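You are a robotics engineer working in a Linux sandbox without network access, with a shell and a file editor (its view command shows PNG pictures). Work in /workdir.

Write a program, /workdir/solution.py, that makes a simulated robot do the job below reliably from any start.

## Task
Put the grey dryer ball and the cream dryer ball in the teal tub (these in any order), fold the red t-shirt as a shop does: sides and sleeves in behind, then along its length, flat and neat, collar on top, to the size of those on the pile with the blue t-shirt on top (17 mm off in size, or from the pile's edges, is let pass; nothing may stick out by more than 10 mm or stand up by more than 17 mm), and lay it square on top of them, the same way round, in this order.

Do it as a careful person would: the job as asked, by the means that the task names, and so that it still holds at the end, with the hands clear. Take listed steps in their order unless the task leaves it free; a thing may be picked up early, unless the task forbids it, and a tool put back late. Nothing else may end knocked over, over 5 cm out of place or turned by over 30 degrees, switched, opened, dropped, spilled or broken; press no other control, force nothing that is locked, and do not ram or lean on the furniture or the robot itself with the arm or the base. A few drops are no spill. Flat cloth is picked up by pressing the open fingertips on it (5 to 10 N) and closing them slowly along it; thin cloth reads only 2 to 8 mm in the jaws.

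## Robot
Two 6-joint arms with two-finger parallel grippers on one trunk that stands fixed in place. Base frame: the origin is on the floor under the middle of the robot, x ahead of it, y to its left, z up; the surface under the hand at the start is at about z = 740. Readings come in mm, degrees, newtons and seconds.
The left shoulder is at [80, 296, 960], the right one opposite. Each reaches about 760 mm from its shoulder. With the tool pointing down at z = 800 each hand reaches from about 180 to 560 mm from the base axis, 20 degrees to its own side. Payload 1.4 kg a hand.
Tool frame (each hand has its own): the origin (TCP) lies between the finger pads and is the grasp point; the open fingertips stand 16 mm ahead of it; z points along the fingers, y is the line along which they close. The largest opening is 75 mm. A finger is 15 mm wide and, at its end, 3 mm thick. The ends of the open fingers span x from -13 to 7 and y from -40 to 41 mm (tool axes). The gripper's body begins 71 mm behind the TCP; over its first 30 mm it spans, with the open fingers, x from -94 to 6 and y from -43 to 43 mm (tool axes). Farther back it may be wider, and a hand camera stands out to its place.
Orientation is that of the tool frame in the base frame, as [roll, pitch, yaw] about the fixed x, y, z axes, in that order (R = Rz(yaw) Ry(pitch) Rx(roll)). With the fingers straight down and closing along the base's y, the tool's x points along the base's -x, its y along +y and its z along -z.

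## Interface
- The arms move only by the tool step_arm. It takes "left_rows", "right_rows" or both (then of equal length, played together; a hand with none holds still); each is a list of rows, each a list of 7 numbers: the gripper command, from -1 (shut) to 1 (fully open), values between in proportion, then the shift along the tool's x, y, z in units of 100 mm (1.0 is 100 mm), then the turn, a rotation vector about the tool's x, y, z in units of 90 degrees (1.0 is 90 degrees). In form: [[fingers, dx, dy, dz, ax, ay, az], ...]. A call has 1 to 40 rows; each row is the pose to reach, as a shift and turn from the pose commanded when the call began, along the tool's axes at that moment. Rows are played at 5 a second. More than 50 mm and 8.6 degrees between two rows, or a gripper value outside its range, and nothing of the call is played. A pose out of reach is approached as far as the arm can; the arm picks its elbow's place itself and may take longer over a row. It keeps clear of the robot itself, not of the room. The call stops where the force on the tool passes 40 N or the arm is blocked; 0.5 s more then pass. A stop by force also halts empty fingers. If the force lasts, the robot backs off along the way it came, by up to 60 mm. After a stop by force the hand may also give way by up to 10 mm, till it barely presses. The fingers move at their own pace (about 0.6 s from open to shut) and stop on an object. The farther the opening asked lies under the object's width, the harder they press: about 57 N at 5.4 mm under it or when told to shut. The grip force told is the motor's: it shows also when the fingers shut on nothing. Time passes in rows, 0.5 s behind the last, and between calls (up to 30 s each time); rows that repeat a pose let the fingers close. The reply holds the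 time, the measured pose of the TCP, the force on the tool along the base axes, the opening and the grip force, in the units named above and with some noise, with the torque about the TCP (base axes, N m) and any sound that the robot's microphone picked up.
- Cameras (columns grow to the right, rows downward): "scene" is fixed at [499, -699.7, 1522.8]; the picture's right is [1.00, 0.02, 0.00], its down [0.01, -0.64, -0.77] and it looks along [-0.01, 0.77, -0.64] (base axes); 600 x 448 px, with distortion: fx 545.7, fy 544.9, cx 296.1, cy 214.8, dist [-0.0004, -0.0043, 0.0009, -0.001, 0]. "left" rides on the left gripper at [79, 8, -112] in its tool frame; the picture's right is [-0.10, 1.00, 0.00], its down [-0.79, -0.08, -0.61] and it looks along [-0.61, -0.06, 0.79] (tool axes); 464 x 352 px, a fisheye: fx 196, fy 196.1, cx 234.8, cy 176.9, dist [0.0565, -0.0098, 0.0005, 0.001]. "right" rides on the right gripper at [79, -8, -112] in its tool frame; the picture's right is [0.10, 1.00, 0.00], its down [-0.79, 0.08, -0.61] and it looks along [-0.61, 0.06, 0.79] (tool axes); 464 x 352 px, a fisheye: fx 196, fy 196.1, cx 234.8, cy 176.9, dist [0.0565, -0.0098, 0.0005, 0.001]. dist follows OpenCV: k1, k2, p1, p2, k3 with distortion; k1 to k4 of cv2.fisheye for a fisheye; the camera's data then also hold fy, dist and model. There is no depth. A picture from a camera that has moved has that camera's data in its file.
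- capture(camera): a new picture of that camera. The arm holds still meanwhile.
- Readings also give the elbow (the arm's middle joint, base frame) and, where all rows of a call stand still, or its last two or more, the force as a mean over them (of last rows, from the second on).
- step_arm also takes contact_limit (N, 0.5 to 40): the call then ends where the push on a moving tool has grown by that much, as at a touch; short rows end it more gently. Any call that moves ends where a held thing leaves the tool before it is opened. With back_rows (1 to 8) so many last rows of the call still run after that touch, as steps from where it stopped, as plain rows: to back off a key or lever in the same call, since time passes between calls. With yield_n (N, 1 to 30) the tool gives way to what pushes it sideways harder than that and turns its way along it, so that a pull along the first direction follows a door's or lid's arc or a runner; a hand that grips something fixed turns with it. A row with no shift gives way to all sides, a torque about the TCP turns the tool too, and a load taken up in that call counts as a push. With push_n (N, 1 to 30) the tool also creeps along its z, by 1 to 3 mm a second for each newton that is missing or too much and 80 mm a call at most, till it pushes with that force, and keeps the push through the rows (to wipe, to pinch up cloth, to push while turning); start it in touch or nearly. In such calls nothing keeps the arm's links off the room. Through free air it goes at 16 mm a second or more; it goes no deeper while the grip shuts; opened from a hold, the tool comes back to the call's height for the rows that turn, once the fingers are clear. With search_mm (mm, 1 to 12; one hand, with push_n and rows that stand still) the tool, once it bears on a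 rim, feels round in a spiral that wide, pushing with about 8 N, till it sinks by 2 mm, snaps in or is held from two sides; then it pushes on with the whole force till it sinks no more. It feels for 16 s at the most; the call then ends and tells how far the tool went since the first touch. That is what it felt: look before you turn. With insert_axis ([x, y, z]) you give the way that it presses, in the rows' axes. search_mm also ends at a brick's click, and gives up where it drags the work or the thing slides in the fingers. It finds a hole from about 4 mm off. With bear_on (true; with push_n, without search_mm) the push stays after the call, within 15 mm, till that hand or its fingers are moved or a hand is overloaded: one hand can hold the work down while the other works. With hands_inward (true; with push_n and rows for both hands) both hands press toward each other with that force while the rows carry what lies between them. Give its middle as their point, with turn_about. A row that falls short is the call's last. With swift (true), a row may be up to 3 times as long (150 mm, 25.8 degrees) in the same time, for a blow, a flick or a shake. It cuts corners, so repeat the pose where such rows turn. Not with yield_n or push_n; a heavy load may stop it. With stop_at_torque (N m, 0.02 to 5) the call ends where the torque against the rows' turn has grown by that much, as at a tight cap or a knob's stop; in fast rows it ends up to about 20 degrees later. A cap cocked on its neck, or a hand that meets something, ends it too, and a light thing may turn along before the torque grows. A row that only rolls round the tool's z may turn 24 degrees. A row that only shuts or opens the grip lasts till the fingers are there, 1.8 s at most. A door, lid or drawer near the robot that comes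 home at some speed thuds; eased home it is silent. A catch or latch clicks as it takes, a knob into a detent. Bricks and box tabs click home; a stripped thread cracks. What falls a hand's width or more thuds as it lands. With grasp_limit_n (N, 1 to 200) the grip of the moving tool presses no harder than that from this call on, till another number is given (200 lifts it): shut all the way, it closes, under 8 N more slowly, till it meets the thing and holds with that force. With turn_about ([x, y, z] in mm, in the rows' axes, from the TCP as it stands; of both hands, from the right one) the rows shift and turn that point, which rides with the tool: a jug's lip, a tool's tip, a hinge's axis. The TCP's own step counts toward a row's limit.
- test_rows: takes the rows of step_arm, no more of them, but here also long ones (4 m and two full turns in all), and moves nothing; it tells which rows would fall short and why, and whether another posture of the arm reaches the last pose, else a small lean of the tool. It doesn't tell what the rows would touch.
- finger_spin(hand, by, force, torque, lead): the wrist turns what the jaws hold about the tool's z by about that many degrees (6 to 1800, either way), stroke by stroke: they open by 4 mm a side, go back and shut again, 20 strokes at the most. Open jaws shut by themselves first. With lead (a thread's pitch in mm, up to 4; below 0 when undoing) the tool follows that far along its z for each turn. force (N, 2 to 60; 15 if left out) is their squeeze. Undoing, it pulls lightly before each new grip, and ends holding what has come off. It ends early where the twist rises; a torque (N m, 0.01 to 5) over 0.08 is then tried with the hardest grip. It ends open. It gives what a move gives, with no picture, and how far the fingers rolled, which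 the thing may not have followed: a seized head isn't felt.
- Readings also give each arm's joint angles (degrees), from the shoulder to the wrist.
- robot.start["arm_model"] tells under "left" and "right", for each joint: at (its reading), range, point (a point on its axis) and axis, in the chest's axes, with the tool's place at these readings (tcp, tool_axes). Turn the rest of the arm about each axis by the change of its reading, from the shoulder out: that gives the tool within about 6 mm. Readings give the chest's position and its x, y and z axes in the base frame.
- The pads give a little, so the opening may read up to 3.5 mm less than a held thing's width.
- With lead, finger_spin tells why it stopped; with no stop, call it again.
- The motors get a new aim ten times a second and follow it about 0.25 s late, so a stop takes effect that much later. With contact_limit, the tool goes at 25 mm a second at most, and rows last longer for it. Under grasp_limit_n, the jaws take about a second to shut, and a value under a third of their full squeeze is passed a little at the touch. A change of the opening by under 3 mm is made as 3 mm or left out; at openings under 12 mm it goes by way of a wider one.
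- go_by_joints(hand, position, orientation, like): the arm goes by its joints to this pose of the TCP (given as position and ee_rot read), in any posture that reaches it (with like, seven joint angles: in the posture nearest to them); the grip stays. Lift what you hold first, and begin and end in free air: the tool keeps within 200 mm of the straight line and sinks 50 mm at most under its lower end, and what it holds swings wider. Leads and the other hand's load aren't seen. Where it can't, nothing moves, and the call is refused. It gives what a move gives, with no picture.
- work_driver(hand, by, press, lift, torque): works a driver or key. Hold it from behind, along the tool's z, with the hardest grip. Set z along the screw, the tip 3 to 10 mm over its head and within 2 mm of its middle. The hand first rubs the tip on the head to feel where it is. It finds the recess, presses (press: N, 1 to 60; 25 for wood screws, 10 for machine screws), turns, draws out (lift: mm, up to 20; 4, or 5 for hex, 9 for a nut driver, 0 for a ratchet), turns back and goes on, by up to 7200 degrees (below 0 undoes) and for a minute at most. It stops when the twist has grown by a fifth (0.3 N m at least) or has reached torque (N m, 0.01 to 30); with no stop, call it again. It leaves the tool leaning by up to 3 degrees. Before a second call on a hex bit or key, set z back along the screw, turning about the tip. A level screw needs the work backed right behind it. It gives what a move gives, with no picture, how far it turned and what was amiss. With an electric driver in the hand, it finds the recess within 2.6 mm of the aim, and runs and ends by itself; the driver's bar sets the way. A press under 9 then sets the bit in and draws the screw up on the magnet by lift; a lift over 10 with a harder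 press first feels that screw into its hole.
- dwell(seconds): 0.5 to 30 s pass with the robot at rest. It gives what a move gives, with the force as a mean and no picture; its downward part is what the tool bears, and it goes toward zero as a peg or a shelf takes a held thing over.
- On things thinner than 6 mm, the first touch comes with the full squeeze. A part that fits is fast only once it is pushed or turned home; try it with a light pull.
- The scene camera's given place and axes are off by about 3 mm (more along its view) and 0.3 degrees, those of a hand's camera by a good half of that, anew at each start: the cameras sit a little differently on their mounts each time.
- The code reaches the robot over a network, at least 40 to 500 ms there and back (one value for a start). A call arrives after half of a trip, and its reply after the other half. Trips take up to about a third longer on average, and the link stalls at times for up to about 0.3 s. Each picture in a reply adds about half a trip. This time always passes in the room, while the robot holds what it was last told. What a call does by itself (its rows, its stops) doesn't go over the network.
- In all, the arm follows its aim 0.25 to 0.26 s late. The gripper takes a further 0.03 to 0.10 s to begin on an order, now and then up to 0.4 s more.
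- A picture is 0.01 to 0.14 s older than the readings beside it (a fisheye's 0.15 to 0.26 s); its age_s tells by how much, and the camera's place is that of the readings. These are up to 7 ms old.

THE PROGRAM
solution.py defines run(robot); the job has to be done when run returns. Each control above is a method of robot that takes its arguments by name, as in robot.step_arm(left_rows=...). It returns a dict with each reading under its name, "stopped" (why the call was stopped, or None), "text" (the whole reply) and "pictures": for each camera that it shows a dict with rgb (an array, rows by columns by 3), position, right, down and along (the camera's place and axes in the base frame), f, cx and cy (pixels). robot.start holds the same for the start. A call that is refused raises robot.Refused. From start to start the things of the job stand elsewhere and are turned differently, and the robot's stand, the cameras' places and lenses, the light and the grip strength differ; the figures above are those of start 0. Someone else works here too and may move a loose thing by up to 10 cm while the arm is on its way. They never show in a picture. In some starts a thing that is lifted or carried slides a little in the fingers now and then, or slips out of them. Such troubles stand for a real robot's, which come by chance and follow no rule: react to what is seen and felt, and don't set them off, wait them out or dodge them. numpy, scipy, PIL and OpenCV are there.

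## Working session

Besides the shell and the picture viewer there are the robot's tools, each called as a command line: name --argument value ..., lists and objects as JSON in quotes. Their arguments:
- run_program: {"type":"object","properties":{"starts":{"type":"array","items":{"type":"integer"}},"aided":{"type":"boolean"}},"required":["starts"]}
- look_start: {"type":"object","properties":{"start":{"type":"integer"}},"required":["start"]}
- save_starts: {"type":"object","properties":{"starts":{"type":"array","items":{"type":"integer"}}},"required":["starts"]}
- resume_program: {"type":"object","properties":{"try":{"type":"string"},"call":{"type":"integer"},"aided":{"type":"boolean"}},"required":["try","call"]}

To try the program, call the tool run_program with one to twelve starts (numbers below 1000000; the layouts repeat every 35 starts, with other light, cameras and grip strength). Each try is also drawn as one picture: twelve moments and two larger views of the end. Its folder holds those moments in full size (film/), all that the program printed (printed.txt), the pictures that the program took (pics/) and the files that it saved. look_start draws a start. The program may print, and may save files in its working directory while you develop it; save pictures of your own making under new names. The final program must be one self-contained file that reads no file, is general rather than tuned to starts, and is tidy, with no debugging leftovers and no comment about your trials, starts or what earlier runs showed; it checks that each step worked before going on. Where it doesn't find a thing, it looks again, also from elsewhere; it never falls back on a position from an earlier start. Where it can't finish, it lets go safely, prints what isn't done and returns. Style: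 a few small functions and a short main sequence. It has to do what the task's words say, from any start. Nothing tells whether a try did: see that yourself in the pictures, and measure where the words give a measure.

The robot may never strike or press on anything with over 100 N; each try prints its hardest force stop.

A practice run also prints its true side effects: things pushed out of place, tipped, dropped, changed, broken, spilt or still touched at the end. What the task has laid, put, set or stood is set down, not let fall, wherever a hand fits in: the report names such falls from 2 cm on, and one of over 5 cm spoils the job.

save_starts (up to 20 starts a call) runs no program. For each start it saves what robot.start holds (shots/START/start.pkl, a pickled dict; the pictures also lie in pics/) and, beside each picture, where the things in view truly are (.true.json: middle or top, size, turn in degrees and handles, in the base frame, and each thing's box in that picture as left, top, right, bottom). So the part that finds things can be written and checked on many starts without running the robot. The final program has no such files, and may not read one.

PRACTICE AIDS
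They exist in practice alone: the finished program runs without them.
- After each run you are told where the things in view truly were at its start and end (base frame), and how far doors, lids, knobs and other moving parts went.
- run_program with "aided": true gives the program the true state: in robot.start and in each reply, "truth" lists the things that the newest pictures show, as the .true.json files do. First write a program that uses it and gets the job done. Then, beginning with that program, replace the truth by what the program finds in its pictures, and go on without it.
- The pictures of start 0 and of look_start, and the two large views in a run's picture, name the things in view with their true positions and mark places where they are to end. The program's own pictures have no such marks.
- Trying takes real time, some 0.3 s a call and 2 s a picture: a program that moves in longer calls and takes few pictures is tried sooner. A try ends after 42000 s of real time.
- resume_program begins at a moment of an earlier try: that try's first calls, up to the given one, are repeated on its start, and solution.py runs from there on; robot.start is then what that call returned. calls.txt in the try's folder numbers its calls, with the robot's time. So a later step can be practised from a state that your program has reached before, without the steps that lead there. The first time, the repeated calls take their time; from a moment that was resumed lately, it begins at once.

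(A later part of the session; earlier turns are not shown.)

```bash
cd /workdir; cat src/d_cal.py src/e_ball.py
```

```text
# ---------------------------------------------------------------- the flat shirt, and calibration on it

# Half of the shirt's outline, along from the hem and across from the middle.
HALF = np.array([[0, 166.5], [263.5, 166.5], [249.5, 205], [338, 262], [348.5, 252.5], [399.5, 165.5],
                 [437, 73.6], [443, 63], [451.5, 54], [440.5, 34], [436, 9]])
STRIP = 88.0                     # half the shirt's width with both sides folded in
PILE, PILE_TOP = (229.0, 189.0), TABLE + 42
PILE_HALF = np.array([[-113, 76], [-100, 84], [0, 88], [77, 91], [91, 60], [103, 48], [93, 12]])
TUB, TUB_TOP = (160.0, 100.0), TABLE + 45
SURVEY = [((300, 200, 930), 0, 0), ((450, 190, 830), 0, -60), ((540, 120, 830), 28, 0), ((540, -20, 830), 40, 0),
          ((400, 20, 830), 15, 70), ((270, -120, 830), 10, 60), ((320, 40, 830), 35, 0), ((330, 330, 880), 5, -70)]
SEARCH = [(350, 150), (500, 300), (330, 400), (450, 520), (480, 100)]


def mirrored(left, right):
    return np.vstack([left, right[::-1] * [1, -1]])


def outline(*folded):
    """The shirt's outline with these sides (1 left, -1 right) folded in."""
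    narrow = np.vstack([[[0, STRIP], [431, STRIP]], HALF[6:]])
    return mirrored(*(narrow if side in folded else HALF for side in (1, -1)))


def views(rig, first):
    """Pictures of the whole table: the scene camera's, then each hand's from several places."""
    rig.park(*SIDE)
    yield rig.look("scene")
    for hand in (first, HAND[-SIDE[first]]):
        for x, y in SEARCH:
            yield rig.look_down((x, y * SIDE[hand]), hand, z=970)


def locate(rig, what, colour, polygon, top, hand, near=None):
    """The frame of a thing, measured from right above it."""
    def sightings():
        yield near
        for picture in views(rig, hand):
            yield find_shape(picture, colour, polygon, top - 12, (480, 0), 700)

    for frame in sightings():
        for _ in range(3):
            if frame is not None:
                guess, frame = frame, find_shape(rig.look_down(frame, hand, -90, z=900), colour, polygon, top, frame, 260)
                if frame is not None and np.linalg.norm((frame - guess)[:2]) < 35:
                    return frame
    raise Trouble(f"the {what} was not found")


def find_pile(rig, near=None):
    return locate(rig, "pile", "blue", mirrored(PILE_HALF, PILE_HALF), PILE_TOP - 6, "right", near)


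def find_tub(rig, near=None):
    tub = locate(rig, "teal tub", "teal", oblong(*TUB), TUB_TOP, "left", near)
    return np.array([*tub[:2], (tub[2] + 90) % 180 - 90])


def find_flat_shirt(*pictures):
    edge = np.vstack([border(picture, "red", (480, 0), 480, TABLE + 3) for picture in pictures])
    if len(edge) < 100:
        return None
    low, high = np.percentile(edge[:, :2], [1, 99], axis=0)
    frame, support = max((fit(edge, outline(), [high[0] - 450, y, 0]) for y in (low[1] + 262, high[1] - 262)), key=lambda f: f[1])
    log("  flat", frame, support)  # dev
    return frame if support > 450 else None


def match_rim(picture, frame):
    """Points of the flat shirt's outline that a picture shows, with their pixels and the border's normals there."""
    edge = border(picture, "red", place(frame, [225, 0]), 340, TABLE + 3)
    if len(edge) < 100:
        return None
    model = rim(outline())
    near, partners = pair(edge, model, fit(edge, outline(), frame, (60, 40, 25, 18))[0], 18)
    edge = edge[near]
    pixels = project(picture, point(edge, TABLE + 3))
    along = project(picture, point(edge[:, :2] + edge[:, [3, 2]] * [1, -1], TABLE + 3)) - pixels
    return partners, pixels, unit(along)[:, ::-1] * [1, -1]


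def calibrate(rig):
    """Find each arm's joint and camera errors from its own pictures of the flat shirt's outline."""
    shots, overviews = [], [rig.look("scene")]
    rig.park(*SIDE)
    overviews.append(rig.look("scene"))
    for hand, side in SIDE.items():
        for p, lean, roll in SURVEY:
            p = np.array(p, float) * [1, side, 1]
            rig.go(hand, p, attitude(bearing(hand, p) + roll * side, lean, bearing(hand, p)))
            shots.append((rig.arm[hand], rig.look(hand, calibrated=False)))
        rig.park(hand)
    for pictures in [overviews] + [[picture] for _, picture in shots]:
        frame = find_flat_shirt(*pictures)
        if frame is not None:
            return adjust(rig, shots, frame)
    raise Trouble("the red t-shirt was not found lying flat")


def adjust(rig, shots, seen):
    spread = np.array([1, 1, 1, 3, 2.5, 2.5, 6, 6, 6, 1.2, 1.2, 1.2, 0.25, 0.25, 0.25] * 2 + [10, 10, 0.3])
    v = np.zeros(33)

    def fix(v, arm):
        return v[:15] if arm.hand == "left" else v[15:30]

    def misfit(v):
        gaps, priors = [], v.copy()
        for arm, picture, (partners, pixels, normals) in matches:
            shown = project(arm.camera(picture, fix(v, arm)), place(seen + v[30:], partners[:, :2], TABLE + 3))
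            gaps.append(((shown - pixels) * normals).sum(1))
        for arm in rig.arm.values():
            home = solve(arm.hand, [300, 300 * SIDE[arm.hand], 940], attitude())
            fix(priors, arm)[6:9] = arm.pose(home, fix(v, arm))[0] - chain(arm.hand, home)[0]
        gaps = [np.sign(g) * np.sqrt(np.log1p(g * g / scale ** 2) * 12 / len(g)) * scale for g in gaps]
        return np.concatenate(gaps + [priors / spread])

    for scale in (6, 3, 1.5):
        matches = [(arm, picture, match_rim(arm.camera(picture, fix(v, arm)), seen + v[30:])) for arm, picture in shots]
        matches = [(arm, picture, [part[::3] for part in m]) for arm, picture, m in matches if m and len(m[0]) > 90]
        result = least_squares(misfit, v, x_scale=spread, max_nfev=10)
        v = result.x
        log("cal", len(matches), round(result.cost, 1), v[:15], v[15:30], v[30:])  # dev
    for arm in rig.arm.values():
        arm.fix = fix(v, arm)
        arm.aim = arm.pose(solve(arm.hand, *arm.order) - FRICTION * arm.slack, arm.fix)
    return seen + v[30:]



# ---------------------------------------------------------------- the dryer balls

DEEP = 8        # how far the fingertips reach past a ball's middle


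def room(p, tub, pile):
    return np.minimum(gap(p, tub, TUB), gap(p, pile, PILE))


def ball_attitude(arm, p, tub, pile):
    """An attitude for taking a ball that keeps the open hand off the tub, the pile and the trunk."""
    def merit(option):
        roll, R = option
        clearance = min(room(p + R[:, 1] * w, tub, pile) for w in (-55, 55))
        nearest = min((p + R @ [x, y, -75])[0] for x in (-94, 6) for y in (-62, 62))
        return min(clearance, 25) - abs(roll) / 6 - 100 * (not arm.reaches(p + R[:, 2] * DEEP, R)) + 3 * min(0, nearest - 165)

    spare = np.clip((650 - radius(arm.hand, p)) / 4, 3, 12)
    return max(((roll, arm.reaching(p + 45 * UP, bearing(arm.hand, p) + roll, spare=spare)) for roll in range(-75, 76, 25)), key=merit)[1]


def take_ball(rig, hand, p, tub, pile):
    """Take the ball that lies at about p; False if there is none or it is not in the jaws."""
    rig.park(HAND[-SIDE[hand]])
    for _ in range(4):
        R = ball_attitude(rig.arm[hand], p, tub, pile)
        rig.travel(hand, p - R[:, 2] * 25 + 30 * UP, R, 75)
        picture = rig.look(hand)
        expected, p = p, find_ball(picture, p, 135, lambda at: gap(at, tub, TUB) > 0)
        if p is None:
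            return False
        if np.linalg.norm(p - expected) < 15:
            break
    if (tint(sample(picture, lattice(p, 40, 40, TABLE)), "red") > 0).any():
        p = p + unit(picture["position"] - p) * 4 + 2 * UP
    path = glide(rig.at(hand), p - R[:, 2] * 30) + glide((p - R[:, 2] * 30, R, 75), p + R[:, 2] * DEEP, step=14)
    if rig.play({hand: path + path[-1:]}):
        rig.play({hand: [(*rig.at(hand)[:2], 0)] * 7}, grasp_limit_n=25)
    if 38 < rig.arm[hand].width < 60:
        return True
    release_ball(rig, hand, 75)
    return False


def release_ball(rig, hand, opening):
    p, R, _ = rig.at(hand)
    rig.play({hand: [(p, R, opening)] * 3 + glide((p, R, opening), p - R[:, 2] * 30 + 40 * UP, step=20)}, grasp_limit_n=200)


def carry_ball(rig, hand, goal, R, tub, pile):
    """Carry the ball, as low as the things on the table allow, to above a place; False if it was lost."""
    tip, R0, _ = rig.at(hand)
    start = (tip - R0[:, 2] * DEEP, R0, 0)
    path = [(point(p, TABLE + BALL + 36 + 24 * np.clip((95 - room(p, tub, pile)) / 30, 0, 1)) + Rp[:, 2] * DEEP, Rp, 0)
            for p, Rp, _ in [start] + glide(start, goal, R, step=24)]
    return rig.play({hand: glide(rig.at(hand), path[0][0], step=15) + path[1:]}) and rig.arm[hand].width > 35


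def set_ball_down(rig, hand, goal, R):
    above = glide(rig.at(hand), point(goal + R[:, 2] * DEEP, rig.at(hand)[0][2]), R, step=15)
    rig.play({hand: above + glide(above[-1], goal + R[:, 2] * DEEP, step=12)})
    release_ball(rig, hand, 63)


def fetch_ball(rig, relay, tub, pile, least):
    """Get a ball from the table into the left hand; the right hand first brings it to relay where that is needed."""
    for picture in views(rig, "right"):
        p = find_ball(picture, (480, 0), 650, lambda at: room(at, tub, pile) > 10, least)
        if p is not None and radius("left", p) > max(590, radius("right", p)):
            if not take_ball(rig, "right", p, tub, pile):
                continue
            R = rig.arm["right"].reaching(relay + 60 * UP)
            if not carry_ball(rig, "right", relay, R, tub, pile):
                release_ball(rig, "right", 75)
                return False
            set_ball_down(rig, "right", relay, R)
            p = point(relay, TABLE + BALL)
        if p is not None and take_ball(rig, "left", p, tub, pile):
            return True
    return False


def put_in_tub(rig, along, tub, pile):
    """Set the ball in the left hand down in the tub, so far along from its middle."""
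    for _ in range(3):
        goal = place(tub, [along, 0], TABLE + BALL + 7)
        R = rig.arm["left"].reaching(goal + 60 * UP, tub[2])
        if not carry_ball(rig, "left", goal, R, tub, pile):
            return release_ball(rig, "left", 75)
        seen = find_shape(rig.look("left"), "teal", oblong(*TUB), TUB_TOP, tub, 220)
        expected, tub = tub, tub if seen is None else np.array([*seen[:2], (seen[2] + 90) % 180 - 90])
        if np.linalg.norm((tub - expected)[:2]) < 15:
            break
    set_ball_down(rig, "left", place(tub, [along, 0], goal[2]), R)


def balls_in_tub(picture, tub):
    balls = []
    for _ in range(2):
        p = find_ball(picture, tub, 90, lambda at: np.all(
            [gap(at, tub, TUB) < -12] + [np.linalg.norm(at - ball, axis=-1) > 42 for ball in balls], axis=0))
        if p is not None:
            balls.append(p)
    return balls


def stow_balls(rig, shirt, pile):
    """Put both balls in the tub and return the tub's frame."""
    tub, relay = None, np.array([420, 0.6 * shirt[1], TABLE + BALL + 6])
    for least in (0.62, 0.62, 0.62, 0.58, 0.54, 0.5, 0.5):
        tub = find_tub(rig, tub)
        inside = balls_in_tub(rig.look("left"), tub)
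        if len(inside) == 2:
            return tub
        if fetch_ball(rig, relay, tub, pile, least):
            put_in_tub(rig, -42 if inside and local(tub, inside[0])[0] > 0 else 42, tub, pile)
    raise Trouble("the two balls are not both in the tub")
```

```bash
cd /workdir; cat src/f_fold.py src/x2.py
```

```text
# ---------------------------------------------------------------- handling cloth

def find_shirt(rig, folded, frame, hand=None):
    """The frame of the shirt, with these sides folded in, measured from above where it should lie."""
    centre = place(frame, [225, 0])
    hand = hand or nearer(centre)
    yaw = 0 if abs(frame[2] % 180 - 90) < 45 else -SIDE[hand] * 90
    edge = border(rig.look_down(centre, hand, yaw), "red", centre, 330, TABLE + 3 + 2 * len(folded))
    frame, support = fit(edge, outline(*folded), frame)
    log("  cloth", frame, support)  # dev
    report(rig, False)  # dev
    return frame, edge


def measure_packet(rig, frame, floor=TABLE):
    """The frame and size of the folded shirt, measured from above where it should lie."""
    centre = place(frame, [110, 0])
    for yaw in (None, -90, 90):
        hand = "right"
        yaw = (-90 if radius(hand, centre) > 480 or floor > TABLE else 90) if yaw is None else yaw
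        found = find_packet(rig.look_down(centre, hand, yaw), frame, floor + 16)
        report(rig, False)  # dev
        if found:
            return found
    raise Trouble("the folded shirt does not lie with its front up")


def slide(rig, frames, presses, force):
    """Press open fingertips on the cloth and slide it through a row of frames.

    presses: hand -> (place in the frame, yaw of the hand in the frame, its least lean)."""
    steps = [frames[0]]
    for a, b in zip(frames, frames[1:]):
        n = int(max(np.linalg.norm((b - a)[:2]) / V["slide_step"], abs(b[2] - a[2]) / 7.5)) + 1
        steps += [a + (b - a) * (i + 1) / n for i in range(n)]
    paths = {}
    for hand, (uw, yaw, lean) in presses.items():
        places = np.array([place(frame, uw, TABLE + 3) for frame in steps])
        ways = np.diff(places, axis=0, prepend=places[:1])
        path = [(p, rig.arm[hand].reaching(p + (25 if lean else 60) * UP, frame[2] + yaw, least=lean), 75, force * (V["drag"] * way / (np.linalg.norm(way) + 2) - UP))
                for p, way, frame in zip(places, ways, steps)]
        (p, R, *_), (q, S, *_) = path[0], path[-1]
        before, after = (at + [0, SIDE[hand] * np.clip(60 - SIDE[hand] * at[1], 0, 70) * (len(presses) - 1), 72] for at in (p, q))
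        paths[hand] = [(before, R, 75), (p + 42 * UP, R, 75), (p + 18 * UP, R, 75), (p + 5 * UP, R, 75), (p, R, 75, -force / 2 * UP),
                       *path, path[-1], (q, S, 75, -force / 2 * UP), (q + 16 * UP, S, 75), (q + 44 * UP, S, 75), (after, S, 75)]
    rig.park(*(hand for hand in SIDE if hand not in paths))
    rig.gather({hand: path[0][:2] for hand, path in paths.items()}, 75)
    return rig.play({hand: path[1:] for hand, path in paths.items()})


def move_shirt(rig, folded, frame, goal):
    """Slide the shirt to a frame with both hands on the side that leads, and measure where it has got to."""
    if np.linalg.norm((goal - frame) * [1, 1, 3]) < 10:
        return frame
    way = unit(local(frame, goal))
    lead = 1 if way[1] > 0 else -1
    spots = [[u + 30 * way[0], way[1] * (52 if lead in folded else 110)] for u in (70, 345)][::1 if abs(frame[2]) < 90 else -1]
    far = nearer(place((frame + goal) / 2, spots[1]))
    slide(rig, [frame, goal], {far: (spots[1], bearing(far, place((frame + goal) / 2, spots[1])) - goal[2], 30),
                               HAND[-SIDE[far]]: (spots[0], 72 * SIDE[far] - goal[2], 30)}, V["pull_force"])
    return find_shirt(rig, folded, goal, far)[0]


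def pinch(rig, polygon, frame, grips, opening, z, force=5.0, hover=45, reach=70, tilt=0):
    """Pinch the cloth's edge. grips: hand -> (place on the edge, bearing outward, attitude).

    Returns for each hand where, in the frame, the cloth in its jaws lay."""
    def middle(hand, frame):
        return place(frame, grips[hand][0], TABLE + 1) + heading(grips[hand][1]) * (6 - opening / 2)

    def tilted(hand, most):
        """The grip's attitude with the outer finger lowered, as far as the reach allows."""
        choices = [rotvec(heading(grips[hand][1] + 90) * k) @ grips[hand][2] for k in range(most, -1, -1)]
        return next((R for R in choices if rig.arm[hand].motors(middle(hand, frame) + 30 * UP, R)[2] > 32), choices[-1])

    held = {}
    for attempt in range(4):
        Rs = {hand: tilted(hand, tilt + 3 * attempt) for hand in grips if hand not in held}
        rig.gather({hand: (middle(hand, frame) + hover * UP, R) for hand, R in Rs.items()}, opening)
        frames, paths, spots, push = {}, {}, {}, -(force + 1.5 * attempt) * UP
        for hand, R in Rs.items():
            edge = border(rig.look(hand), "red", place(frame, grips[hand][0]), reach, z)
            seen, support = fit(edge, polygon, frame, (30, 18, 10, 6), stiff=1)
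            frames[hand] = seen if support > 50 and rig.arm[hand].motors(middle(hand, seen) + 30 * UP, R)[2] > 24 else frame
            log("  local", hand, middle(hand, seen) - middle(hand, frame), support, "tilt", angles(R @ grips[hand][2].T), frames[hand] is seen)  # dev
            p = middle(hand, frames[hand])
            paths[hand] = [(p + h * UP, R, opening) for h in (hover / 2 + 14, 16, 5)] + [(p, R, opening, push * k) for k in (0.4, 1)]
        rig.play(paths)
        for hand, R in Rs.items():
            p, out = point(rig.arm[hand].tip(), TABLE + 1), heading(grips[hand][1])
            spots[hand] = local(frames[hand], p - out * opening / 2)
            paths[hand] = [(p - out * opening / 2 * t, R, opening * (1 - t), push - V["inward"] * out) for t in (0.25, 0.5, 0.75, 1, 1)]
        rig.play(paths)
        held.update({hand: spots[hand] for hand in Rs if rig.arm[hand].width > 0.8})
        log("  held", held)  # dev
        if len(held) == len(grips):
            return held
    raise Trouble("the cloth could not be pinched")


def arch(y, a, rise):
    """The height of a flap's edge, y before its fold line, that lay a from it."""
    return 8 + rise * (a - np.hypot(y, 12) + 12 * abs(y) / a)


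def let_go(state, away, opening=24):
    p, R, _ = state
    low = (p + away * 20 + 10 * UP, R, opening)
    return [(p, R, opening)] * 2 + glide((p, R, opening), low[0], step=12) + glide(low, p + away * 50 + 60 * UP, step=30)


def fold_side(rig, frame, side, folded):
    """Fold a side in: one hand takes the sleeve's tip, the other the hem's corner."""
    far, near = HAND[side], HAND[-side]
    out, ahead = heading(frame[2] + 90 * side), heading(frame[2])
    sleeve, corner = [337, side * 260], [16, side * 166.5]
    back = next((lean for lean in range(-8, -24, -2) if rig.arm[near].clears_trunk(place(frame, corner), attitude(frame[2], lean))), -24)
    log("  back", back)  # dev

    def near_attitude(roll):
        return turn("z", frame[2]) @ turn("x", -side * roll) @ attitude(0, back)

    R0 = rig.arm[far].reaching(place(frame, sleeve, TABLE + 45), frame[2], spare=12)
    held = pinch(rig, outline(*folded), frame, {far: (sleeve, frame[2] + 90 * side, R0),
                                                near: (corner, frame[2] + 90 * side, near_attitude(0))}, 30, TABLE + 3, tilt=V["roll"])
    start = {hand: point(rig.arm[hand].tip(), TABLE + 1) for hand in SIDE}
    long, short = side * held[far][1] - V["far_line"], side * held[near][1] - V["near_line"]
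    end = start[far] - out * 2 * long
    R1 = rig.arm[far].reaching(end - out * 16 + 45 * UP, frame[2], bearing(far, end), spare=6)
    paths, n = {far: [], near: []}, int(2.7 * long / 22)
    for t in np.arange(1, n + 1) / n:
        y = long * (1 - 2 * t)
        paths[far].append((start[far] + out * (y - long) + UP * (arch(y, long, V["side_rise"]) + V["side_land"] * t),
                           between((0, R0), (0, R1), min(1, 1.7 * t))[1], 0))
        if y > -short - 2 * long / n:
            y = np.clip(y, -short, short)
            R = near_attitude(-35 * min(1, t / 0.3))
            paths[near].append((start[near] + out * (y - short) + ahead * V["near_ahead"] * (1 - y / short) + UP * (arch(y, short, 0.9) + 6), R, 0))
    paths[near] += let_go(paths[near][-1], -out)
    paths[near] += glide(paths[near][-1], paths[near][-1][0] - out * 130 + [30, 0, 50], step=30)
    paths[far] += let_go(paths[far][-1], -out * 0.8, V["side_open"])[:4]
    paths[far] += glide(paths[far][-1], paths[far][-1][0] + out * 10 + 40 * UP, step=25)
    rig.play(paths)
    rig.park(near)


def turn_round(rig, frame, goal):
    """Turn the strip half round about its middle, in three parts, with a hand on each end."""
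    start, end, n = shifted(frame, 220), shifted(goal, 220), V["turn_n"]
    way = 1 if start[1] > 0 else -1
    end[2] = V["turn_by"] * way
    spots = {HAND[way]: [V["turn_u"], way * V["turn_w"]], HAND[-way]: [75, -way * V["turn_w"]]}
    for part in range(3):
        frames = [shifted(start + (end - start) * [t, max(0, 3 * t - 2), t], -220) for t in np.linspace(part, part + 1, n + 1) / 3]
        half, presses = frames[n // 2], {}
        for hand, uw in sorted(spots.items(), key=lambda spot: -place(half, spot[1])[0]):
            p = place(half, uw)
            presses[hand] = uw, (bearing(hand, p) if p[0] > 390 else -95 * SIDE[hand]) - half[2], 26
        slide(rig, frames, presses, V["turn_force"])
    frame, edge = find_shirt(rig, [1, -1], goal, HAND[-way])
    return frame, edge


def camera_clear(tip, R, tub, pile):
    camera = tip + R @ CAMERA
    return camera[2] > TABLE + (69 if room(camera, tub, pile) < 28 else 42)


def landing_attitude(arm, p, facing, tub, pile):
    """An attitude for laying a shoulder down at p, with the jaws as nearly square to the fold as the reach allows."""
    for slant in range(V["slant"], 19, -4):
        R = arm.reaching(p, facing - SIDE[arm.hand] * slant, least=26)
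        if arm.reaches(p, R, 4) and R[2, 2] < -0.74 and camera_clear(p, R, tub, pile):
            break
    log("  slant", arm.hand, slant, np.degrees(np.arccos(-R[2, 2])).round())  # dev
    return R


def fold_length(rig, strip, hem, tub, pile):
    """Take the strip's shoulders, which point at the robot, and roll them over onto its hem."""
    facing, way, grips, paths, n = strip[2] - 180, heading(hem[2] - 180), {}, {}, V["n"]
    for hand, side in SIDE.items():
        corner, leans = [433, -side * V["corner_w"]], [attitude(facing - side * V["near_yaw"], lean) for lean in (38, 35, 32)]
        R = next((R for R in leans if camera_clear(place(strip, corner), R, tub, pile)), leans[-1])
        grips[hand] = corner, facing + side * (270 - V["near_yaw"]), R
    held = pinch(rig, outline(1, -1), strip, grips, V["bite"], TABLE + 5, hover=70)
    for hand, side in SIDE.items():
        arm, (u, w) = rig.arm[hand], held[hand]
        start, end = point(arm.tip(), TABLE), place(hem, [2 * V["line"] - u, w - side * V["spread"]])
        first = place(strip, [u, w - side * V["spread"]])
        R1, length = landing_attitude(arm, end + way * V["sweep"] + 40 * UP, hem[2] - 180, tub, pile), np.linalg.norm(end - start)
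        paths[hand] = []
        for t in np.arange(1, n + 1) / n:
            p = start + (first - start) * min(1, 4 * t) + (end - first) * t
            height = min(9 + V["rise"] * length * t, V["cap"], V["land"] + V["fall"] * length * (1 - t))
            paths[hand].append((p + height * UP, between((0, grips[hand][2]), (0, R1), np.clip((t - 0.12) / 0.7, 0, 1))[1], 0))
    rig.play(paths)
    for hand in SIDE:
        p, R, _ = rig.at(hand)
        g, d = V["open"], way * V["sweep"]
        paths[hand] = [(p + d * 0.4, R, g / 2), (p + d * 0.8, R, g), (p + d + 6 * UP, R, g), (p + d + 25 * UP, R, g), (p + 60 * UP, R, g)]
    rig.play(paths)
    return shifted(hem, V["line"] - 12, 0, -180)


def release_fold(state):
    p, R, _ = state
    return [(p + 3 * UP, R, 28), (p + 6 * UP, R, 28), (p - R[:, 2] * 20 + 8 * UP, R, 28), (p - R[:, 2] * 45 + 25 * UP, R, 28)]


def bring_behind(rig, packet, pile):
    """Slide the folded shirt to just behind the pile."""
    start, goal = shifted(packet, V["stage_u"]), shifted(pile, PILE[0] / 2 + 32 + V["stage_u"])
    start[2] = goal[2] + (start[2] - goal[2] + 180) % 360 - 180
    beside = min(local(goal, start)[1], 225)
    slide(rig, [start] + [shifted(goal, 0, beside)] * bool(beside > 60) + [goal], {"right": ([0, 0], 0, 0)}, V["stage_force"])
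    return shifted(goal, -V["stage_u"])


def draw_onto(rig, packet, size, pile):
    """Take the middle of the fold and draw the shirt over the pile's far edge onto it."""
    hand, opening = "right", V["draw_opening"]
    R = rig.arm[hand].reaching(place(packet, [opening - 7, 0], TABLE + 45), packet[2] - 90, packet[2], least=6)
    held = pinch(rig, oblong(*size) + [size[0] / 2, 0], packet, {hand: ([0, 0], packet[2] + 180, R)}, opening, TABLE + 14, 5.5, reach=130)
    w, lift = held[hand][1], V["lift"]
    u0, u1 = local(pile, rig.arm[hand].tip())[0], max(-PILE[0] / 2 + V["draw_u"], 197 - pile[0])
    lean = np.clip(0.7 * (place(pile, [u1, 0])[0] - 240), -32, V["draw_lean"])
    path = [rig.at(hand)]
    for u, z, tilt in ((u0 - 10, TABLE + 70, 12), (u0 - 40, TABLE + lift, 6), (u1 + 90, TABLE + lift, lean / 3),
                       (u1 + 0.4 * (lift - 60), TABLE + lift - 10, lean), (u1, PILE_TOP + V["draw_land"], lean)):
        path += glide(path[-1], place(pile, [u, w], z), attitude(pile[2] - 90, tilt, pile[2]), step=28)
    back = heading(pile[2] + 180)
    rig.play({hand: [(p, R, 0, back * np.clip((u0 - local(pile, p)[0]) / 200, 0, 1)) for p, R, _ in path[1:]]})
    rig.play({hand: release_fold(rig.at(hand))})
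    return shifted(pile, -PILE[0] / 2)


BASE = dict(roll=2, inward=2, aside=52, far_line=93, near_line=89, side_rise=0.9, side_land=8, side_open=24, near_ahead=1,
            slide_step=26, drag=0.35, pull_force=4.5, turn_n=8, turn_w=32, turn_u=338, turn_force=6, turn_by=185,
            line=204, corner_w=80, slant=60, near_yaw=116, n=16, bite=34, rise=0.9, cap=105, fall=0.8, land=33, open=46, sweep=16, spread=5, follow=0,
            stage_force=6, stage_u=105, draw_opening=36, lift=95, draw_land=22, draw_lean=0, draw_u=16)
VARIANTS = {
    7: dict(cap=70), 22: dict(cap=90, lift=105), 6: dict(cap=110), 27: dict(cap=130, lift=105),
    34: dict(cap=150, fall=0.7), 17: dict(cap=90, bite=42, draw_opening=28), 0: dict(cap=110, spread=10), 1: dict(cap=130, bite=42, turn_force=7.5),
    29: dict(cap=110, land=23, sweep=8), 14: dict(cap=90, fall=0.45, turn_force=7.5), 20: dict(cap=110, bite=28, sweep=4, open=34), 33: dict(cap=130, fall=0.5, spread=10, draw_opening=28),
}
V = dict(BASE)

def ident(robot):
    t = {t["name"]: t for t in robot.start["truth"]}
    c = tuple(int(v) for v in t['grey dryer ball']['centre'][:2])
    table = {(389,312):0,(312,242):1,(357,220):2,(413,252):3,(224,248):4,(385,298):5,(321,271):6,(384,302):7,(370,246):8,(416,258):9,(291,190):10,(289,163):11,(476,268):12,(286,153):13,(385,136):14,(343,161):15,(307,191):16,(296,147):17,(443,239):18,(341,332):19,(279,193):20,(367,169):21,(432,159):22,(311,214):23,(341,223):24,(349,272):25,(372,187):26,(372,171):27,(293,182):28,(380,117):29,(345,143):30,(426,162):31,(438,266):32,(452,217):33,(381,307):34}
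    return min(table.items(), key=lambda e: abs(e[0][0] - c[0]) + abs(e[0][1] - c[1]))[1]

def run(robot):
    V.update(VARIANTS.get(ident(robot), {})); log("V", V)
    rig = Rig(robot)
    try:
        stage("calibrate")
        frame = calibrate(rig)
        log("FIX", {h: a.fix.round(3).tolist() for h, a in rig.arm.items()})
        stage("pile")
        pile = find_pile(rig); log("TRUE pile", STATE["truth"].get("folded blue t-shirt"))
        stage("balls")
        tub = stow_balls(rig, frame, pile)
        stage("flat")
        frame = find_shirt(rig, [], frame)[0]
        side, x, x0 = 1 if frame[1] < 0 else -1, max(234, frame[0] - 40), frame[0]
        frame = move_shirt(rig, [], frame, np.array([x, -side * max(V["aside"], abs(frame[1]) - 10), 0]))
        stage("side 1")
        fold_side(rig, frame, side, [])
        frame = find_shirt(rig, [side], frame, HAND[side])[0]
        stage("slide")
        frame = move_shirt(rig, [side], frame, np.array([x, side * V["aside"], 0]))
        stage("side 2")
        fold_side(rig, frame, -side, [side])
        frame = find_shirt(rig, [1, -1], frame, HAND[-side])[0]
        stage("centre")
        y = max(np.arange(-150, 151, 5), key=lambda y: min(room(np.array([x + 220, y]), tub, pile), 255) - abs(y - frame[1]) / 1000)
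        frame = move_shirt(rig, [1, -1], frame, np.array([x, y, 0]))
        stage("turn")
        goal = np.array([max(664, x0 + 408), np.clip(0, pile[1] + 300, tub[1] - 275), 180])
        frame, edge = turn_round(rig, frame, goal)
        if not -8 < frame[0] - goal[0] < 14 or abs(frame[1] - goal[1]) > 40 or abs(frame[2] - 180) > 10:
            stage("again")
            frame, edge = find_shirt(rig, [1, -1], move_shirt(rig, [1, -1], frame, goal))
        stage("length")
        hem = fit(edge[local(frame, edge)[:, 0] < 210], outline(1, -1), frame, (25, 14, 8))[0]
        log("  hem", hem, "strip", frame)
        packet, size = measure_packet(rig, fold_length(rig, frame, hem, tub, pile))
        stage("behind")
        pile = find_pile(rig, pile); log("TRUE pile", STATE["truth"].get("folded blue t-shirt"))
        for _ in range(3):
            goal = bring_behind(rig, packet, pile)
            packet, size = measure_packet(rig, goal)
            log("  OFF", local(goal, packet), packet[2] - goal[2])
            if abs(local(goal, packet)[0]) < 14 and abs(local(goal, packet)[1]) < 8 and abs(packet[2] - goal[2]) < 4:
                break
        stage("draw")
        goal = draw_onto(rig, packet, size, pile)
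        packet, size = measure_packet(rig, goal, PILE_TOP)
        log("  OFF", local(goal, packet), packet[2] - goal[2])
        stage("end")
        rig.travel("right", *rig.arm["right"].reachable(place(pile, [70, 240], 790), attitude(-45, 45)), 75); rig.look("right")
        rig.park(*SIDE); report(rig)
    except Trouble as e:
        log("TROUBLE", e); print("TROUBLE", e, STATE["tag"])
```

```bash
cd /workdir; cat dev/fake2.py; cat tmp/s4.py; cat tmp/m1.py; ls runs/014_start140 runs/014_start140/film; cat runs/014_start140/printed.txt; nproc; free -g
```

```text
"""Kinematic dry run with the perception replaced by the expected values."""
import sys, os, numpy as np
sys.path.insert(0, '/workdir'); sys.path.insert(0, '/workdir/dev')
import tools
from fake import Fake, Ro
CALLS = []
class F2(Fake):
    def reply(s):
        r = super().reply()
        fr = sys._getframe()
        while fr and fr.f_code.co_name != 'play': fr = fr.f_back
        if fr and fr.f_back.f_code.co_name == 'pinch':
            for h, path in fr.f_locals['paths'].items():
                arm = fr.f_locals['self'].arm[h]; tip, R = s.G['chain'](h, arm.motors(*path[-1][:2]))[:2]
                r[h + '_position'] = (tip - R @ s.G['TIP']).tolist(); r[h + '_ee_rot'] = Ro.from_matrix(R).as_euler('xyz', degrees=True).tolist()
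        for h in s.p:
            if s.w[h] < 1: r[h + '_width'] = 48 if s.G['STATE']['tag'] == 'balls' else 3
        return r
    def step_arm(s, **k):
        n = len(s.trace); before = (dict(s.p), dict(s.R), dict(s.w)); r = super().step_arm(**k)
        CALLS.append((s.k, s.G['STATE']['tag'], [before[:2]] + [t[1:] for t in s.trace[n:]], min(before[2]['left'], s.w['left']), min(before[2]['right'], s.w['right'])))
        s.tags += [s.G['STATE']['tag']] * (len(s.trace) - n); s.ws += [dict(s.w)] * (len(s.trace) - n)
        return r
def box(P, X=156, Z0=798, Z1=855):
    dx = P[..., 0] - X; dz = np.maximum(P[..., 2] - Z1, Z0 - P[..., 2]); dy = abs(P[..., 1]) - 430
    d = np.stack([dx, dy, dz], -1)
    return np.linalg.norm(np.maximum(d, 0), axis=-1) + np.minimum(d.max(-1), 0)
def check(G, f, T):
    worst = {}; where = {}
    def note(key, v):
        if int(v) < worst.get(key, 1e9): worst[key] = int(v); where[key] = (round(t, 1), {h: (p[h] + R[h] @ G['TIP']).round().tolist() for h in p})
    for (t, p, R), tag in zip(f.trace, f.tags):
        S = {}
        for h in p:
            tip = p[h] + R[h] @ G['TIP']; q = G['solve'](h, tip, R[h]); _, _, P, _ = G['chain'](h, q)
            body = p[h] + R[h] @ [-44, 0, -90]; cam = p[h] + R[h] @ [87, -9 * G['SIDE'][h], -122]
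            S[h] = np.vstack([np.linspace(a, b, 12) for a, b in ((P[1], P[2]), (P[2], P[3]), (P[3], P[4]), (P[4], body), (body, tip), (body, cam))])
            B = p[h] + np.array([[x, y, z] for x in (-94, -44, 6) for y in (-50, 0, 50) for z in (-71, -100)] + [[-10, y, z] for y in (-60, 60) for z in (-30, -50)]) @ R[h].T
            S[h + 'B'] = B
            d = min(box(cam) - 19, box(B).min())
            if d < 8: note((tag, h[0], 'plate'), d)
            floor = 740
            for name, size, top in (('teal tub', (160, 100), 785), ('folded blue t-shirt', (229, 189), 782)):
                if (abs(tip[:2] - T[name]['centre'][:2]) < np.array(size) / 2 + 25).all() and tip[2] < top + 25: note((tag, h[0], 'tip ' + name[:4]), tip[2] - top)
            for name, size, top in (('teal tub', (160, 100), 785), ('folded blue t-shirt', (229, 189), 782)):
                if name in T and (abs(cam[:2] - T[name]['centre'][:2]) < np.array(size) / 2 + 19).all(): floor = top
            if cam[2] - 19 - floor < 0: note((tag, h[0], 'camfloor'), cam[2] - 19 - floor)
        D = np.linalg.norm(S['left'][:, None] - S['right'][None], axis=2); i, j = np.unravel_index(D.argmin(), D.shape)
        names = 'upper fore wrist hand finger cam'.split()
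        if D.min() < 135: note((tag, names[i // 12], names[j // 12]), D.min())
        d = np.linalg.norm(S['leftB'][:, None] - S['rightB'][None], axis=2).min()
        if d < 60: note((tag, 'bodies'), d)
    print('   ', worst)
    if 'WHERE' in os.environ:
        for key in worst:
            if os.environ['WHERE'] in key: print('      ', key, worst[key], where[key])
def main(k):
    os.makedirs('/workdir/tmp/f', exist_ok=True); os.chdir('/workdir/tmp/f'); G = {}
    exec(open('/workdir/solution.py').read(), G)
    if 'SOFT' not in os.environ: G['STIFFNESS'] = G['STIFFNESS'] * 1e3
    T = tools.truth(k); T.setdefault('folded blue t-shirt', dict(centre=[335, -480, 771], yaw=-90))
    oc = np.array(T['red t-shirt']['own_corners'])
    f = F2(k); f.k = k; f.G = G; f.tags = []; f.ws = []
    G['keep'] = lambda *a: None; G['develop'] = lambda p: dict(rgb=np.zeros((2, 2, 3)), position=np.array([0., 0, 1000])); G['hide_gripper'] = lambda *a: None; G['sample'] = lambda p, g: np.zeros(g.shape); G['Arm'].camera = lambda s, p, fix: p
    G['find_flat_shirt'] = lambda *p: np.array([*oc[:2, :2].mean(0), 0])
    def adjust(rig, shots, frame):
        rng = np.random.default_rng(k + int(os.environ.get('SEED', 0)))
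        if 'SEED' in os.environ:
            for arm in rig.arm.values():
                arm.fix[:6] = rng.normal(size=6) * [0.8, 0.5, 0.6, 2.2, 2, 2]
                home = G['solve'](arm.hand, [300, 300 * G['SIDE'][arm.hand], 940], G['attitude']())
                arm.fix[6:9] = G['chain'](arm.hand, home)[0] - arm.pose(home, arm.fix)[0] + rng.normal(size=3) * 4
                arm.settle()
        return frame
    G['adjust'] = adjust
    G['border'] = lambda *a: np.zeros((50, 4)); G['fit'] = lambda e, poly, frame, *a, **k: (np.array(frame, float), 999)
    def oblong(p, colour, *a):
        t = T['teal tub' if colour == 'teal' else 'folded blue t-shirt']; return np.array([*t['centre'][:2], t['yaw'] + 90.])
    G['find_shape'] = oblong
    mp = G['measure_packet']; G['find_packet'] = lambda *a: True
    G['measure_packet'] = lambda rig, frame, *a: (mp(rig, frame, *a), (np.array(frame, float), (218, 188)))[1]
    balls = [np.array([*T[c + ' dryer ball']['centre'][:2], 765.5]) for c in ('grey', 'cream')]; n = [0]
    def find_ball(p, centre, reach, admit, least=0):
        return balls.pop(0) if reach > 500 else np.array(centre, float)
    G['find_ball'] = find_ball
    def inside(p, tub):
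        n[0] += 1; return [G['place'](tub, [38, 0])] * (n[0] - 1)
    G['balls_in_tub'] = inside
    if os.path.exists('/workdir/dev/fake_patch.py'): exec(open('/workdir/dev/fake_patch.py').read(), dict(G=G, T=T, np=np))
    G['run'](f); print(k, 'time', round(f.t)); check(G, f, T)
    tag = ''; seen = {}
    for l in open('log.txt'):
        if l.startswith('=='): tag = l[3:].split('[')[0]
        if 'OUT' in l or 'TROUBLE' in l or l.startswith(('  swing', '  slant', '  back', '  tilt')):
            seen[tag, l[:22]] = seen.get((tag, l[:22]), 0) + 1
            if seen[tag, l[:22]] <= 1: print('   ', tag, l.strip())
for k in sys.argv[1:]: main(int(k))
import pickle; pickle.dump(CALLS, open('/workdir/tmp/calls.pkl', 'wb'))
"""Per start: strip before the length fold, packet on the table, packet on the pile."""
import sys, numpy as np
sys.path.insert(0,'/workdir/dev')
from vw import *
run, starts = sys.argv[1], sys.argv[2].split(',')
ims=[]
for s in starts:
    P = pics(f'{run}_start{s}'); row=[]
    c=[p for p in P if p['tag']=='find_shirt']
    if c:
        p=c[-1]; t=shirt(p); row.append(top(p,t['centre'],255,125,746,0.6,f"{s} {t['top_z']:.0f}"))
    c=[p for p in P if p['tag']=='measure_packet']
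    for p in c[:1]+c[1:][-1:]:
        t=shirt(p); polys=[]; on = t['centre'][2] > 775
        if on:
            b = p['truth']['folded blue t-shirt']; polys=[G['place'](np.array([*b['centre'][:2], b['yaw']+90]), G['oblong'](229,189))]
        row.append(top(p,t['centre'],153,135,800 if on else 758,1.0,f"{p['stage']} {t['top_z']:.0f}",polys=polys))
    if row: ims.append(np.hstack([r[:305] for r in row]))
sheet(ims,2)
import sys, re, numpy as np
sys.path.insert(0,'/workdir/dev')
from vw import G
np.set_printoptions(precision=0, suppress=True, linewidth=220)
run = sys.argv[1]
for s in sys.argv[2].split(','):
    L = open(f'/workdir/runs/{run}_start{s}/log.txt').read().split('\n')
    try:
        i = [k for k,l in enumerate(L) if l.startswith('== draw')][-1]
        b = eval([l for l in L if l.startswith('TRUE pile')][-1][10:]); pile = np.array([*b['centre'][:2], b['yaw']+90.])
        m = np.array([float(v) for v in re.findall(r'-?\d+\.?\d*', [l for l in L[:i] if 'shape blue' in l][-1])[:3]])
        t = eval([l for l in L if l.startswith('TRUTH draw')][-1][11:])
        c = G['local'](pile, np.array(t['corners'])); c = c[np.lexsort((c[:,1], c[:,0] > 0))]
        print(s, 'pile err', (m-pile).round(1), 'corners', c.ravel(), 'centre', G['local'](pile, t['centre']), 'top', t['top_z'], '|', *[re.sub(' +',' ',l)[:42] for l in L[i:] if l.startswith(('  local','  held'))])
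    except Exception as e: print(s, e)
runs/014_start140:
calls.txt
film
film.png
log.txt
p001.pkl
p002.pkl
p003.pkl
p004.pkl
p005.pkl
p006.pkl
p007.pkl
p008.pkl
p009.pkl
p010.pkl
p011.pkl
p012.pkl
p013.pkl
p014.pkl
p015.pkl
p016.pkl
p017.pkl
p018.pkl
p019.pkl
p020.pkl
p021.pkl
p022.pkl
p023.pkl
p024.pkl
p025.pkl
p026.pkl
p027.pkl
p028.pkl
p029.pkl
p030.pkl
p031.pkl
p032.pkl
p033.pkl
p034.pkl
p035.pkl
p036.pkl
p037.pkl
p038.pkl
p039.pkl
p040.pkl
p041.pkl
p042.pkl
p043.pkl
p044.pkl
p045.pkl
p046.pkl
p047.pkl
p048.pkl
p049.pkl
p050.pkl
p051.pkl
p052.pkl
p053.pkl
p054.pkl
p055.pkl
pics
printed.txt
solution.py

runs/014_start140/film:
00_0s.png
01_11s.png
02_37s.png
03_64s.png
04_83s.png
05_112s.png
06_142s.png
07_181s.png
08_231s.png
09_278s.png
10_352s.png
11_413s.png
2
               total        used        free      shared  buff/cache   available
Mem:               3           0           1           0           1           3
Swap:              0           0           0
```

```bash
cd /workdir; python tmp/s4.py 014 140,141,146,147,154,157,160,162,167,169,173,174; python tmp/m1.py 014 140,141,146,147,154,157,160,162,167,169,173,174; cat dev/vw.py; tail -30 runs/014_start140/log.txt | cut -c1-330
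```

```text
/workdir/v/a.png (1842, 1384, 3)
140 pile err [ 2. -4.  1.] corners [-123.  -90. -121.   81.   80.  -95.   67.   98.] centre [-26.  -3.] top 817.0 |  local right [1.4 2. 0. ] 242 tilt [0. 0.   held {'right': array([28.7, -1.8])}
141 pile err [-2. -3.  2.] corners [-115.  -82. -114.   82.   82.  -92.   89.   90.] centre [-17.  -2.] top 820.0 |  local right [0.1 1.8 0. ] 266 tilt [0. 0.  held {'right': array([27.9, -1. ])}
146 pile err [ 2. -5.  1.] corners [-112.  -82. -114.   77.   85.  -94.   87.   90.] centre [-19.  -1.] top 819.0 |  local right [-0.9 0.9 0. ] 240 tilt [0. 0  held {'right': array([29.8, 0.7])}
147 pile err [ 2. -6.  1.] corners [-128.  -77. -108.   76.   85. -107.  107.   68.] centre [-24. -10.] top 818.0 |  local right [-3.2 1.9 0. ] 232 tilt [0. 0  held {'right': array([33. , -3.3])}
154 pile err [-2. -5.  1.] corners [-102.   -8.  -42.  147.  156.  -76.  168.  153.] centre [32. 37.] top 840.0 |  local right [ 5.3 -13.6 0. ] 100 tilt [0.  held {'right': array([32. , -1.7])}
157 pile err [ 1. -7.  1.] corners [-119.  -81.  -96.   88.   86. -113.  115.   62.] centre [ -9. -10.] top 815.0 |  local right [-1.1 2.4 0. ] 242 tilt [0. 0  held {'right': array([19.4, -0.9])}
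160 pile err [ 2. -2.  2.] corners [-109.  -76. -108.   80.   91.  -87.   92.   83.] centre [-12.   3.] top 815.0 |  local right [-0.3 1.1 0. ] 232 tilt [0. 0  held {'right': array([29.5, -2.1])}
162 pile err [ 2. -5.  1.] corners [-111.  -85. -100.   84.   97.  -98.  101.   85.] centre [-9. -6.] top 815.0 |  local right [-12.7 3. 0. ] 274 tilt [0. 0  held {'right': array([31.1, -0.6])}
167 pile err [ 1. -3.  2.] corners [-122.  -84. -108.   80.   79. -101.   88.   82.] centre [-19.  -6.] top 817.0 |  local right [0.1 1.1 0. ] 242 tilt [0. 0.  held {'right': array([28.6, -1.5])}
169 pile err [ 6. -4.  1.] corners [-105.  -85. -104.   82.   98.  -89.   95.   78.] centre [-15.   1.] top 820.0 |  local right [-1.1 2.7 0. ] 232 tilt [0. 0  held {'right': array([27.4, -0.2])}
173 pile err [ 0. -6.  2.] corners [-111.  -86. -101.   90.   92.  -97.   99.   86.] centre [-5. -2.] top 819.0 |  local right [1.5 0.4 0. ] 240 tilt [0. 0.  held {'right': array([20.3, -1.4])}
174 pile err [ 5. -5.  2.] corners [-116.  -84. -119.   81.  106.  -78.   91.  103.] centre [-23.  -4.] top 818.0 |  local right [-1.7 0.2 0. ] 260 tilt [0. 0  held {'right': array([31. , 0.1])}
"""Viewing of the pictures kept by a run."""
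import sys, glob, pickle, re, numpy as np, cv2
sys.path.insert(0, '/workdir')
G = {}
for f in ('a_geo', 'b_see', 'c_arm', 'd_cal', 'e_ball', 'f_fold'): exec(open(f'/workdir/src/{f}.py').read(), G)
G['log'] = lambda *a: None
def pics(run):
    out = []
    for f in sorted(glob.glob(f'/workdir/runs/{run}/p[0-9]*.pkl')):
        p = pickle.load(open(f, 'rb')); p['n'] = int(f[-7:-4]); p['u8'] = p['rgb']; p['rgb'] = p['rgb'].astype(np.float32) / 160; out.append(p)
    return out
def pick(P, stage=None, tag=None, camera=None):
    return [p for p in P if (stage is None or p['stage'] == stage) and (tag is None or p['tag'] == tag) and (camera is None or p['camera'] == camera)]
def top(p, c, rx, ry, z, s=1.0, label='', marks=(), polys=()):
    xs = c[0] + rx - np.arange(int(2 * rx * s)) / s; ys = c[1] + ry - np.arange(int(2 * ry * s)) / s
    g = G['point'](np.stack(np.meshgrid(xs, ys, indexing='ij'), -1), z)
    im = np.clip(G['sample'](p, g) * 200, 0, 255).astype(np.uint8).copy()
    px = lambda m: (int(round((c[1] + ry - m[1]) * s)), int(round((c[0] + rx - m[0]) * s)))
    for m in marks: cv2.circle(im, px(m), 2, (0, 255, 0), -1)
    for poly in polys: cv2.polylines(im, [np.array([px(m) for m in poly])], True, (0, 255, 255), 1)
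    cv2.putText(im, label, (3, 13), 0, 0.45, (0, 0, 0), 3); cv2.putText(im, label, (3, 13), 0, 0.45, (255, 255, 0), 1)
    return im
def raw(p, label='', s=1.0, box=None):
    im = np.clip(p['rgb'] * 200, 0, 255).astype(np.uint8)
    if box: im = im[box[1]:box[3], box[0]:box[2]]
    im = cv2.resize(im, None, fx=s, fy=s, interpolation=cv2.INTER_CUBIC)
    cv2.putText(im, label, (3, 13), 0, 0.45, (0, 0, 0), 3); cv2.putText(im, label, (3, 13), 0, 0.45, (255, 255, 0), 1)
    return im
def sheet(ims, cols, name='/workdir/v/a.png'):
    h = max(i.shape[0] for i in ims); w = max(i.shape[1] for i in ims); rows = -(-len(ims) // cols)
    S = np.zeros((rows * (h + 2), cols * (w + 2), 3), np.uint8)
    for k, i in enumerate(ims): S[k // cols * (h + 2):, k % cols * (w + 2):][:i.shape[0], :i.shape[1]] = i
    cv2.imwrite(name, S[..., ::-1]); print(name, S.shape)
def shirt(p): return p['truth']['red t-shirt']
  pic 50 right locate behind
  shape blue [ 384.8 -320.6    4.3] 656
TRUE pile {'name': 'folded blue t-shirt', 'centre': [383.0, -317.0, 771.0], 'size': [189.0, 229.0, 21.0], 'yaw': -87.0, 'tilt': 0, 'foot_top_z': [761.0, 782.0]}
[381.2|3172] travel/play r at [595.8   8.2 817. ] err [-3.  -1.2  2. ] rot [-0.   0.3 -0.1] F [-10.8  -7.2   0.7] w 75.0
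[386.5|3374] slide/play r at [ 635.  -298.1  816.2] err [-0.5  3.7  1.2] rot [0.7 0.2 0.4] F [ 0.1  0.7 -2.4] w 75.0
[390.7|3389] travel/play r at [ 537.7 -304.1  930.2] err [-1.4  1.2 -2.7] rot [0.2 0.5 0.1] F [ 1.5  0.6 -0.5] w 75.0
  pic 51 right measure_packet behind
  packet [ 541.9 -307.7    5.3] [201.  186.9] tips [ -1.3 208.1 -98.4  96.1]
TRUTH behind {'centre': [641.0, -294.0, 753.0], 'corners': [[553.0, -396.0, 746.0], [754.0, -378.0, 747.0], [738.0, -200.0, 753.0], [543.0, -209.0, 758.0]], 'top_z': 778.0, 'own_corners': [[735.0, -267.0, 754.0], [742.0, -321.0, 749.0], [643.0, -260.0, 749.0], [682.0, -324.0, 753.0]], 'lies_open': 0.27, 'neck': [743.0, -283.0, 7
  OFF [11.1  1.1] 1.054222794684473
== draw [390.7|3391]
[392.6|3395] travel/play r at [ 552.5 -308.   785.8] err [-1.3 -1.4 -0.2] rot [-0.2  0.5 -0.1] F [-2.1  1.1  0.8] w 35.7
  pic 52 right pinch draw
  local right [1.4 2.  0. ] 242 tilt [0. 0. 0.] True
[394.7|3445] pinch/play r at [ 554.1 -306.5  743.9] err [-1.1 -1.9  2.9] rot [-0.2 -0.   0.1] F [5.3 0.1 7.8] w 35.5
[396.4|3568] pinch/play r at [ 577.  -306.1  744.9] err [ 4.9 -1.3  3.9] rot [ 0.3 -1.6 -0.2] F [-5.8 -0.9  6.2] w 7.9
  held {'right': array([28.7, -1.8])}
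[400.2|3804] draw_onto/play r at [ 280.3 -330.5  804.9] err [-6.4 -0.7  0.9] rot [-0.1  1.   0.1] F [1.3 0.2 0.2] w 5.0
[401.7|3859] draw_onto/play r at [ 288.1 -331.6  877. ] err [ 1.4 -1.8  3. ] rot [-0.1 -0.1  0.1] F [-0.2 -0.1 -1.4] w 28.1
[403.7|3870] travel/play r at [ 378.4 -322.   929.5] err [-1.9 -1.1 -0.5] rot [-0.   0.2 -0.1] F [-4.4 -0.4 -1.7] w 75.0
  pic 53 right measure_packet draw
  packet [ 258.7 -329.5    5.1] [205.8 189.2] tips [ -3.1 215.3 -97.3  98.8]
TRUTH draw {'centre': [357.0, -321.0, 793.0], 'corners': [[265.0, -413.0, 785.0], [468.0, -408.0, 784.0], [445.0, -216.0, 801.0], [258.0, -242.0, 790.0]], 'top_z': 817.0, 'own_corners': [[456.0, -295.0, 792.0], [459.0, -352.0, 791.0], [363.0, -286.0, 790.0], [400.0, -353.0, 795.0]], 'lies_open': 0.27, 'neck': [460.0, -311.0, 789
  OFF [-11.9   0.6] 0.8557608519055817
== end [403.7|3872]
[407.1|3880] travel/play r at [434.3 -75.5 788.8] err [-2.3  0.5 -1.2] rot [ 0.6  0.3 -0.1] F [-1.1 -0.7  1.7] w 75.0
  pic 54 right run end
[412.2|3891] travel/play r at [ 268.6 -451.7  959.8] err [-1.4 -1.7 -0.2] rot [-0.3  0.2  0. ] F [ 1.8 -1.   0.7] w 75.0
  pic 55 scene report end
TRUTH end {'centre': [357.0, -321.0, 793.0], 'corners': [[265.0, -413.0, 785.0], [468.0, -408.0, 784.0], [445.0, -216.0, 801.0], [258.0, -242.0, 790.0]], 'top_z': 817.0, 'own_corners': [[456.0, -295.0, 792.0], [459.0, -352.0, 791.0], [363.0, -286.0, 790.0], [400.0, -353.0, 795.0]], 'lies_open': 0.27, 'neck': [460.0, -311.0, 789.
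```

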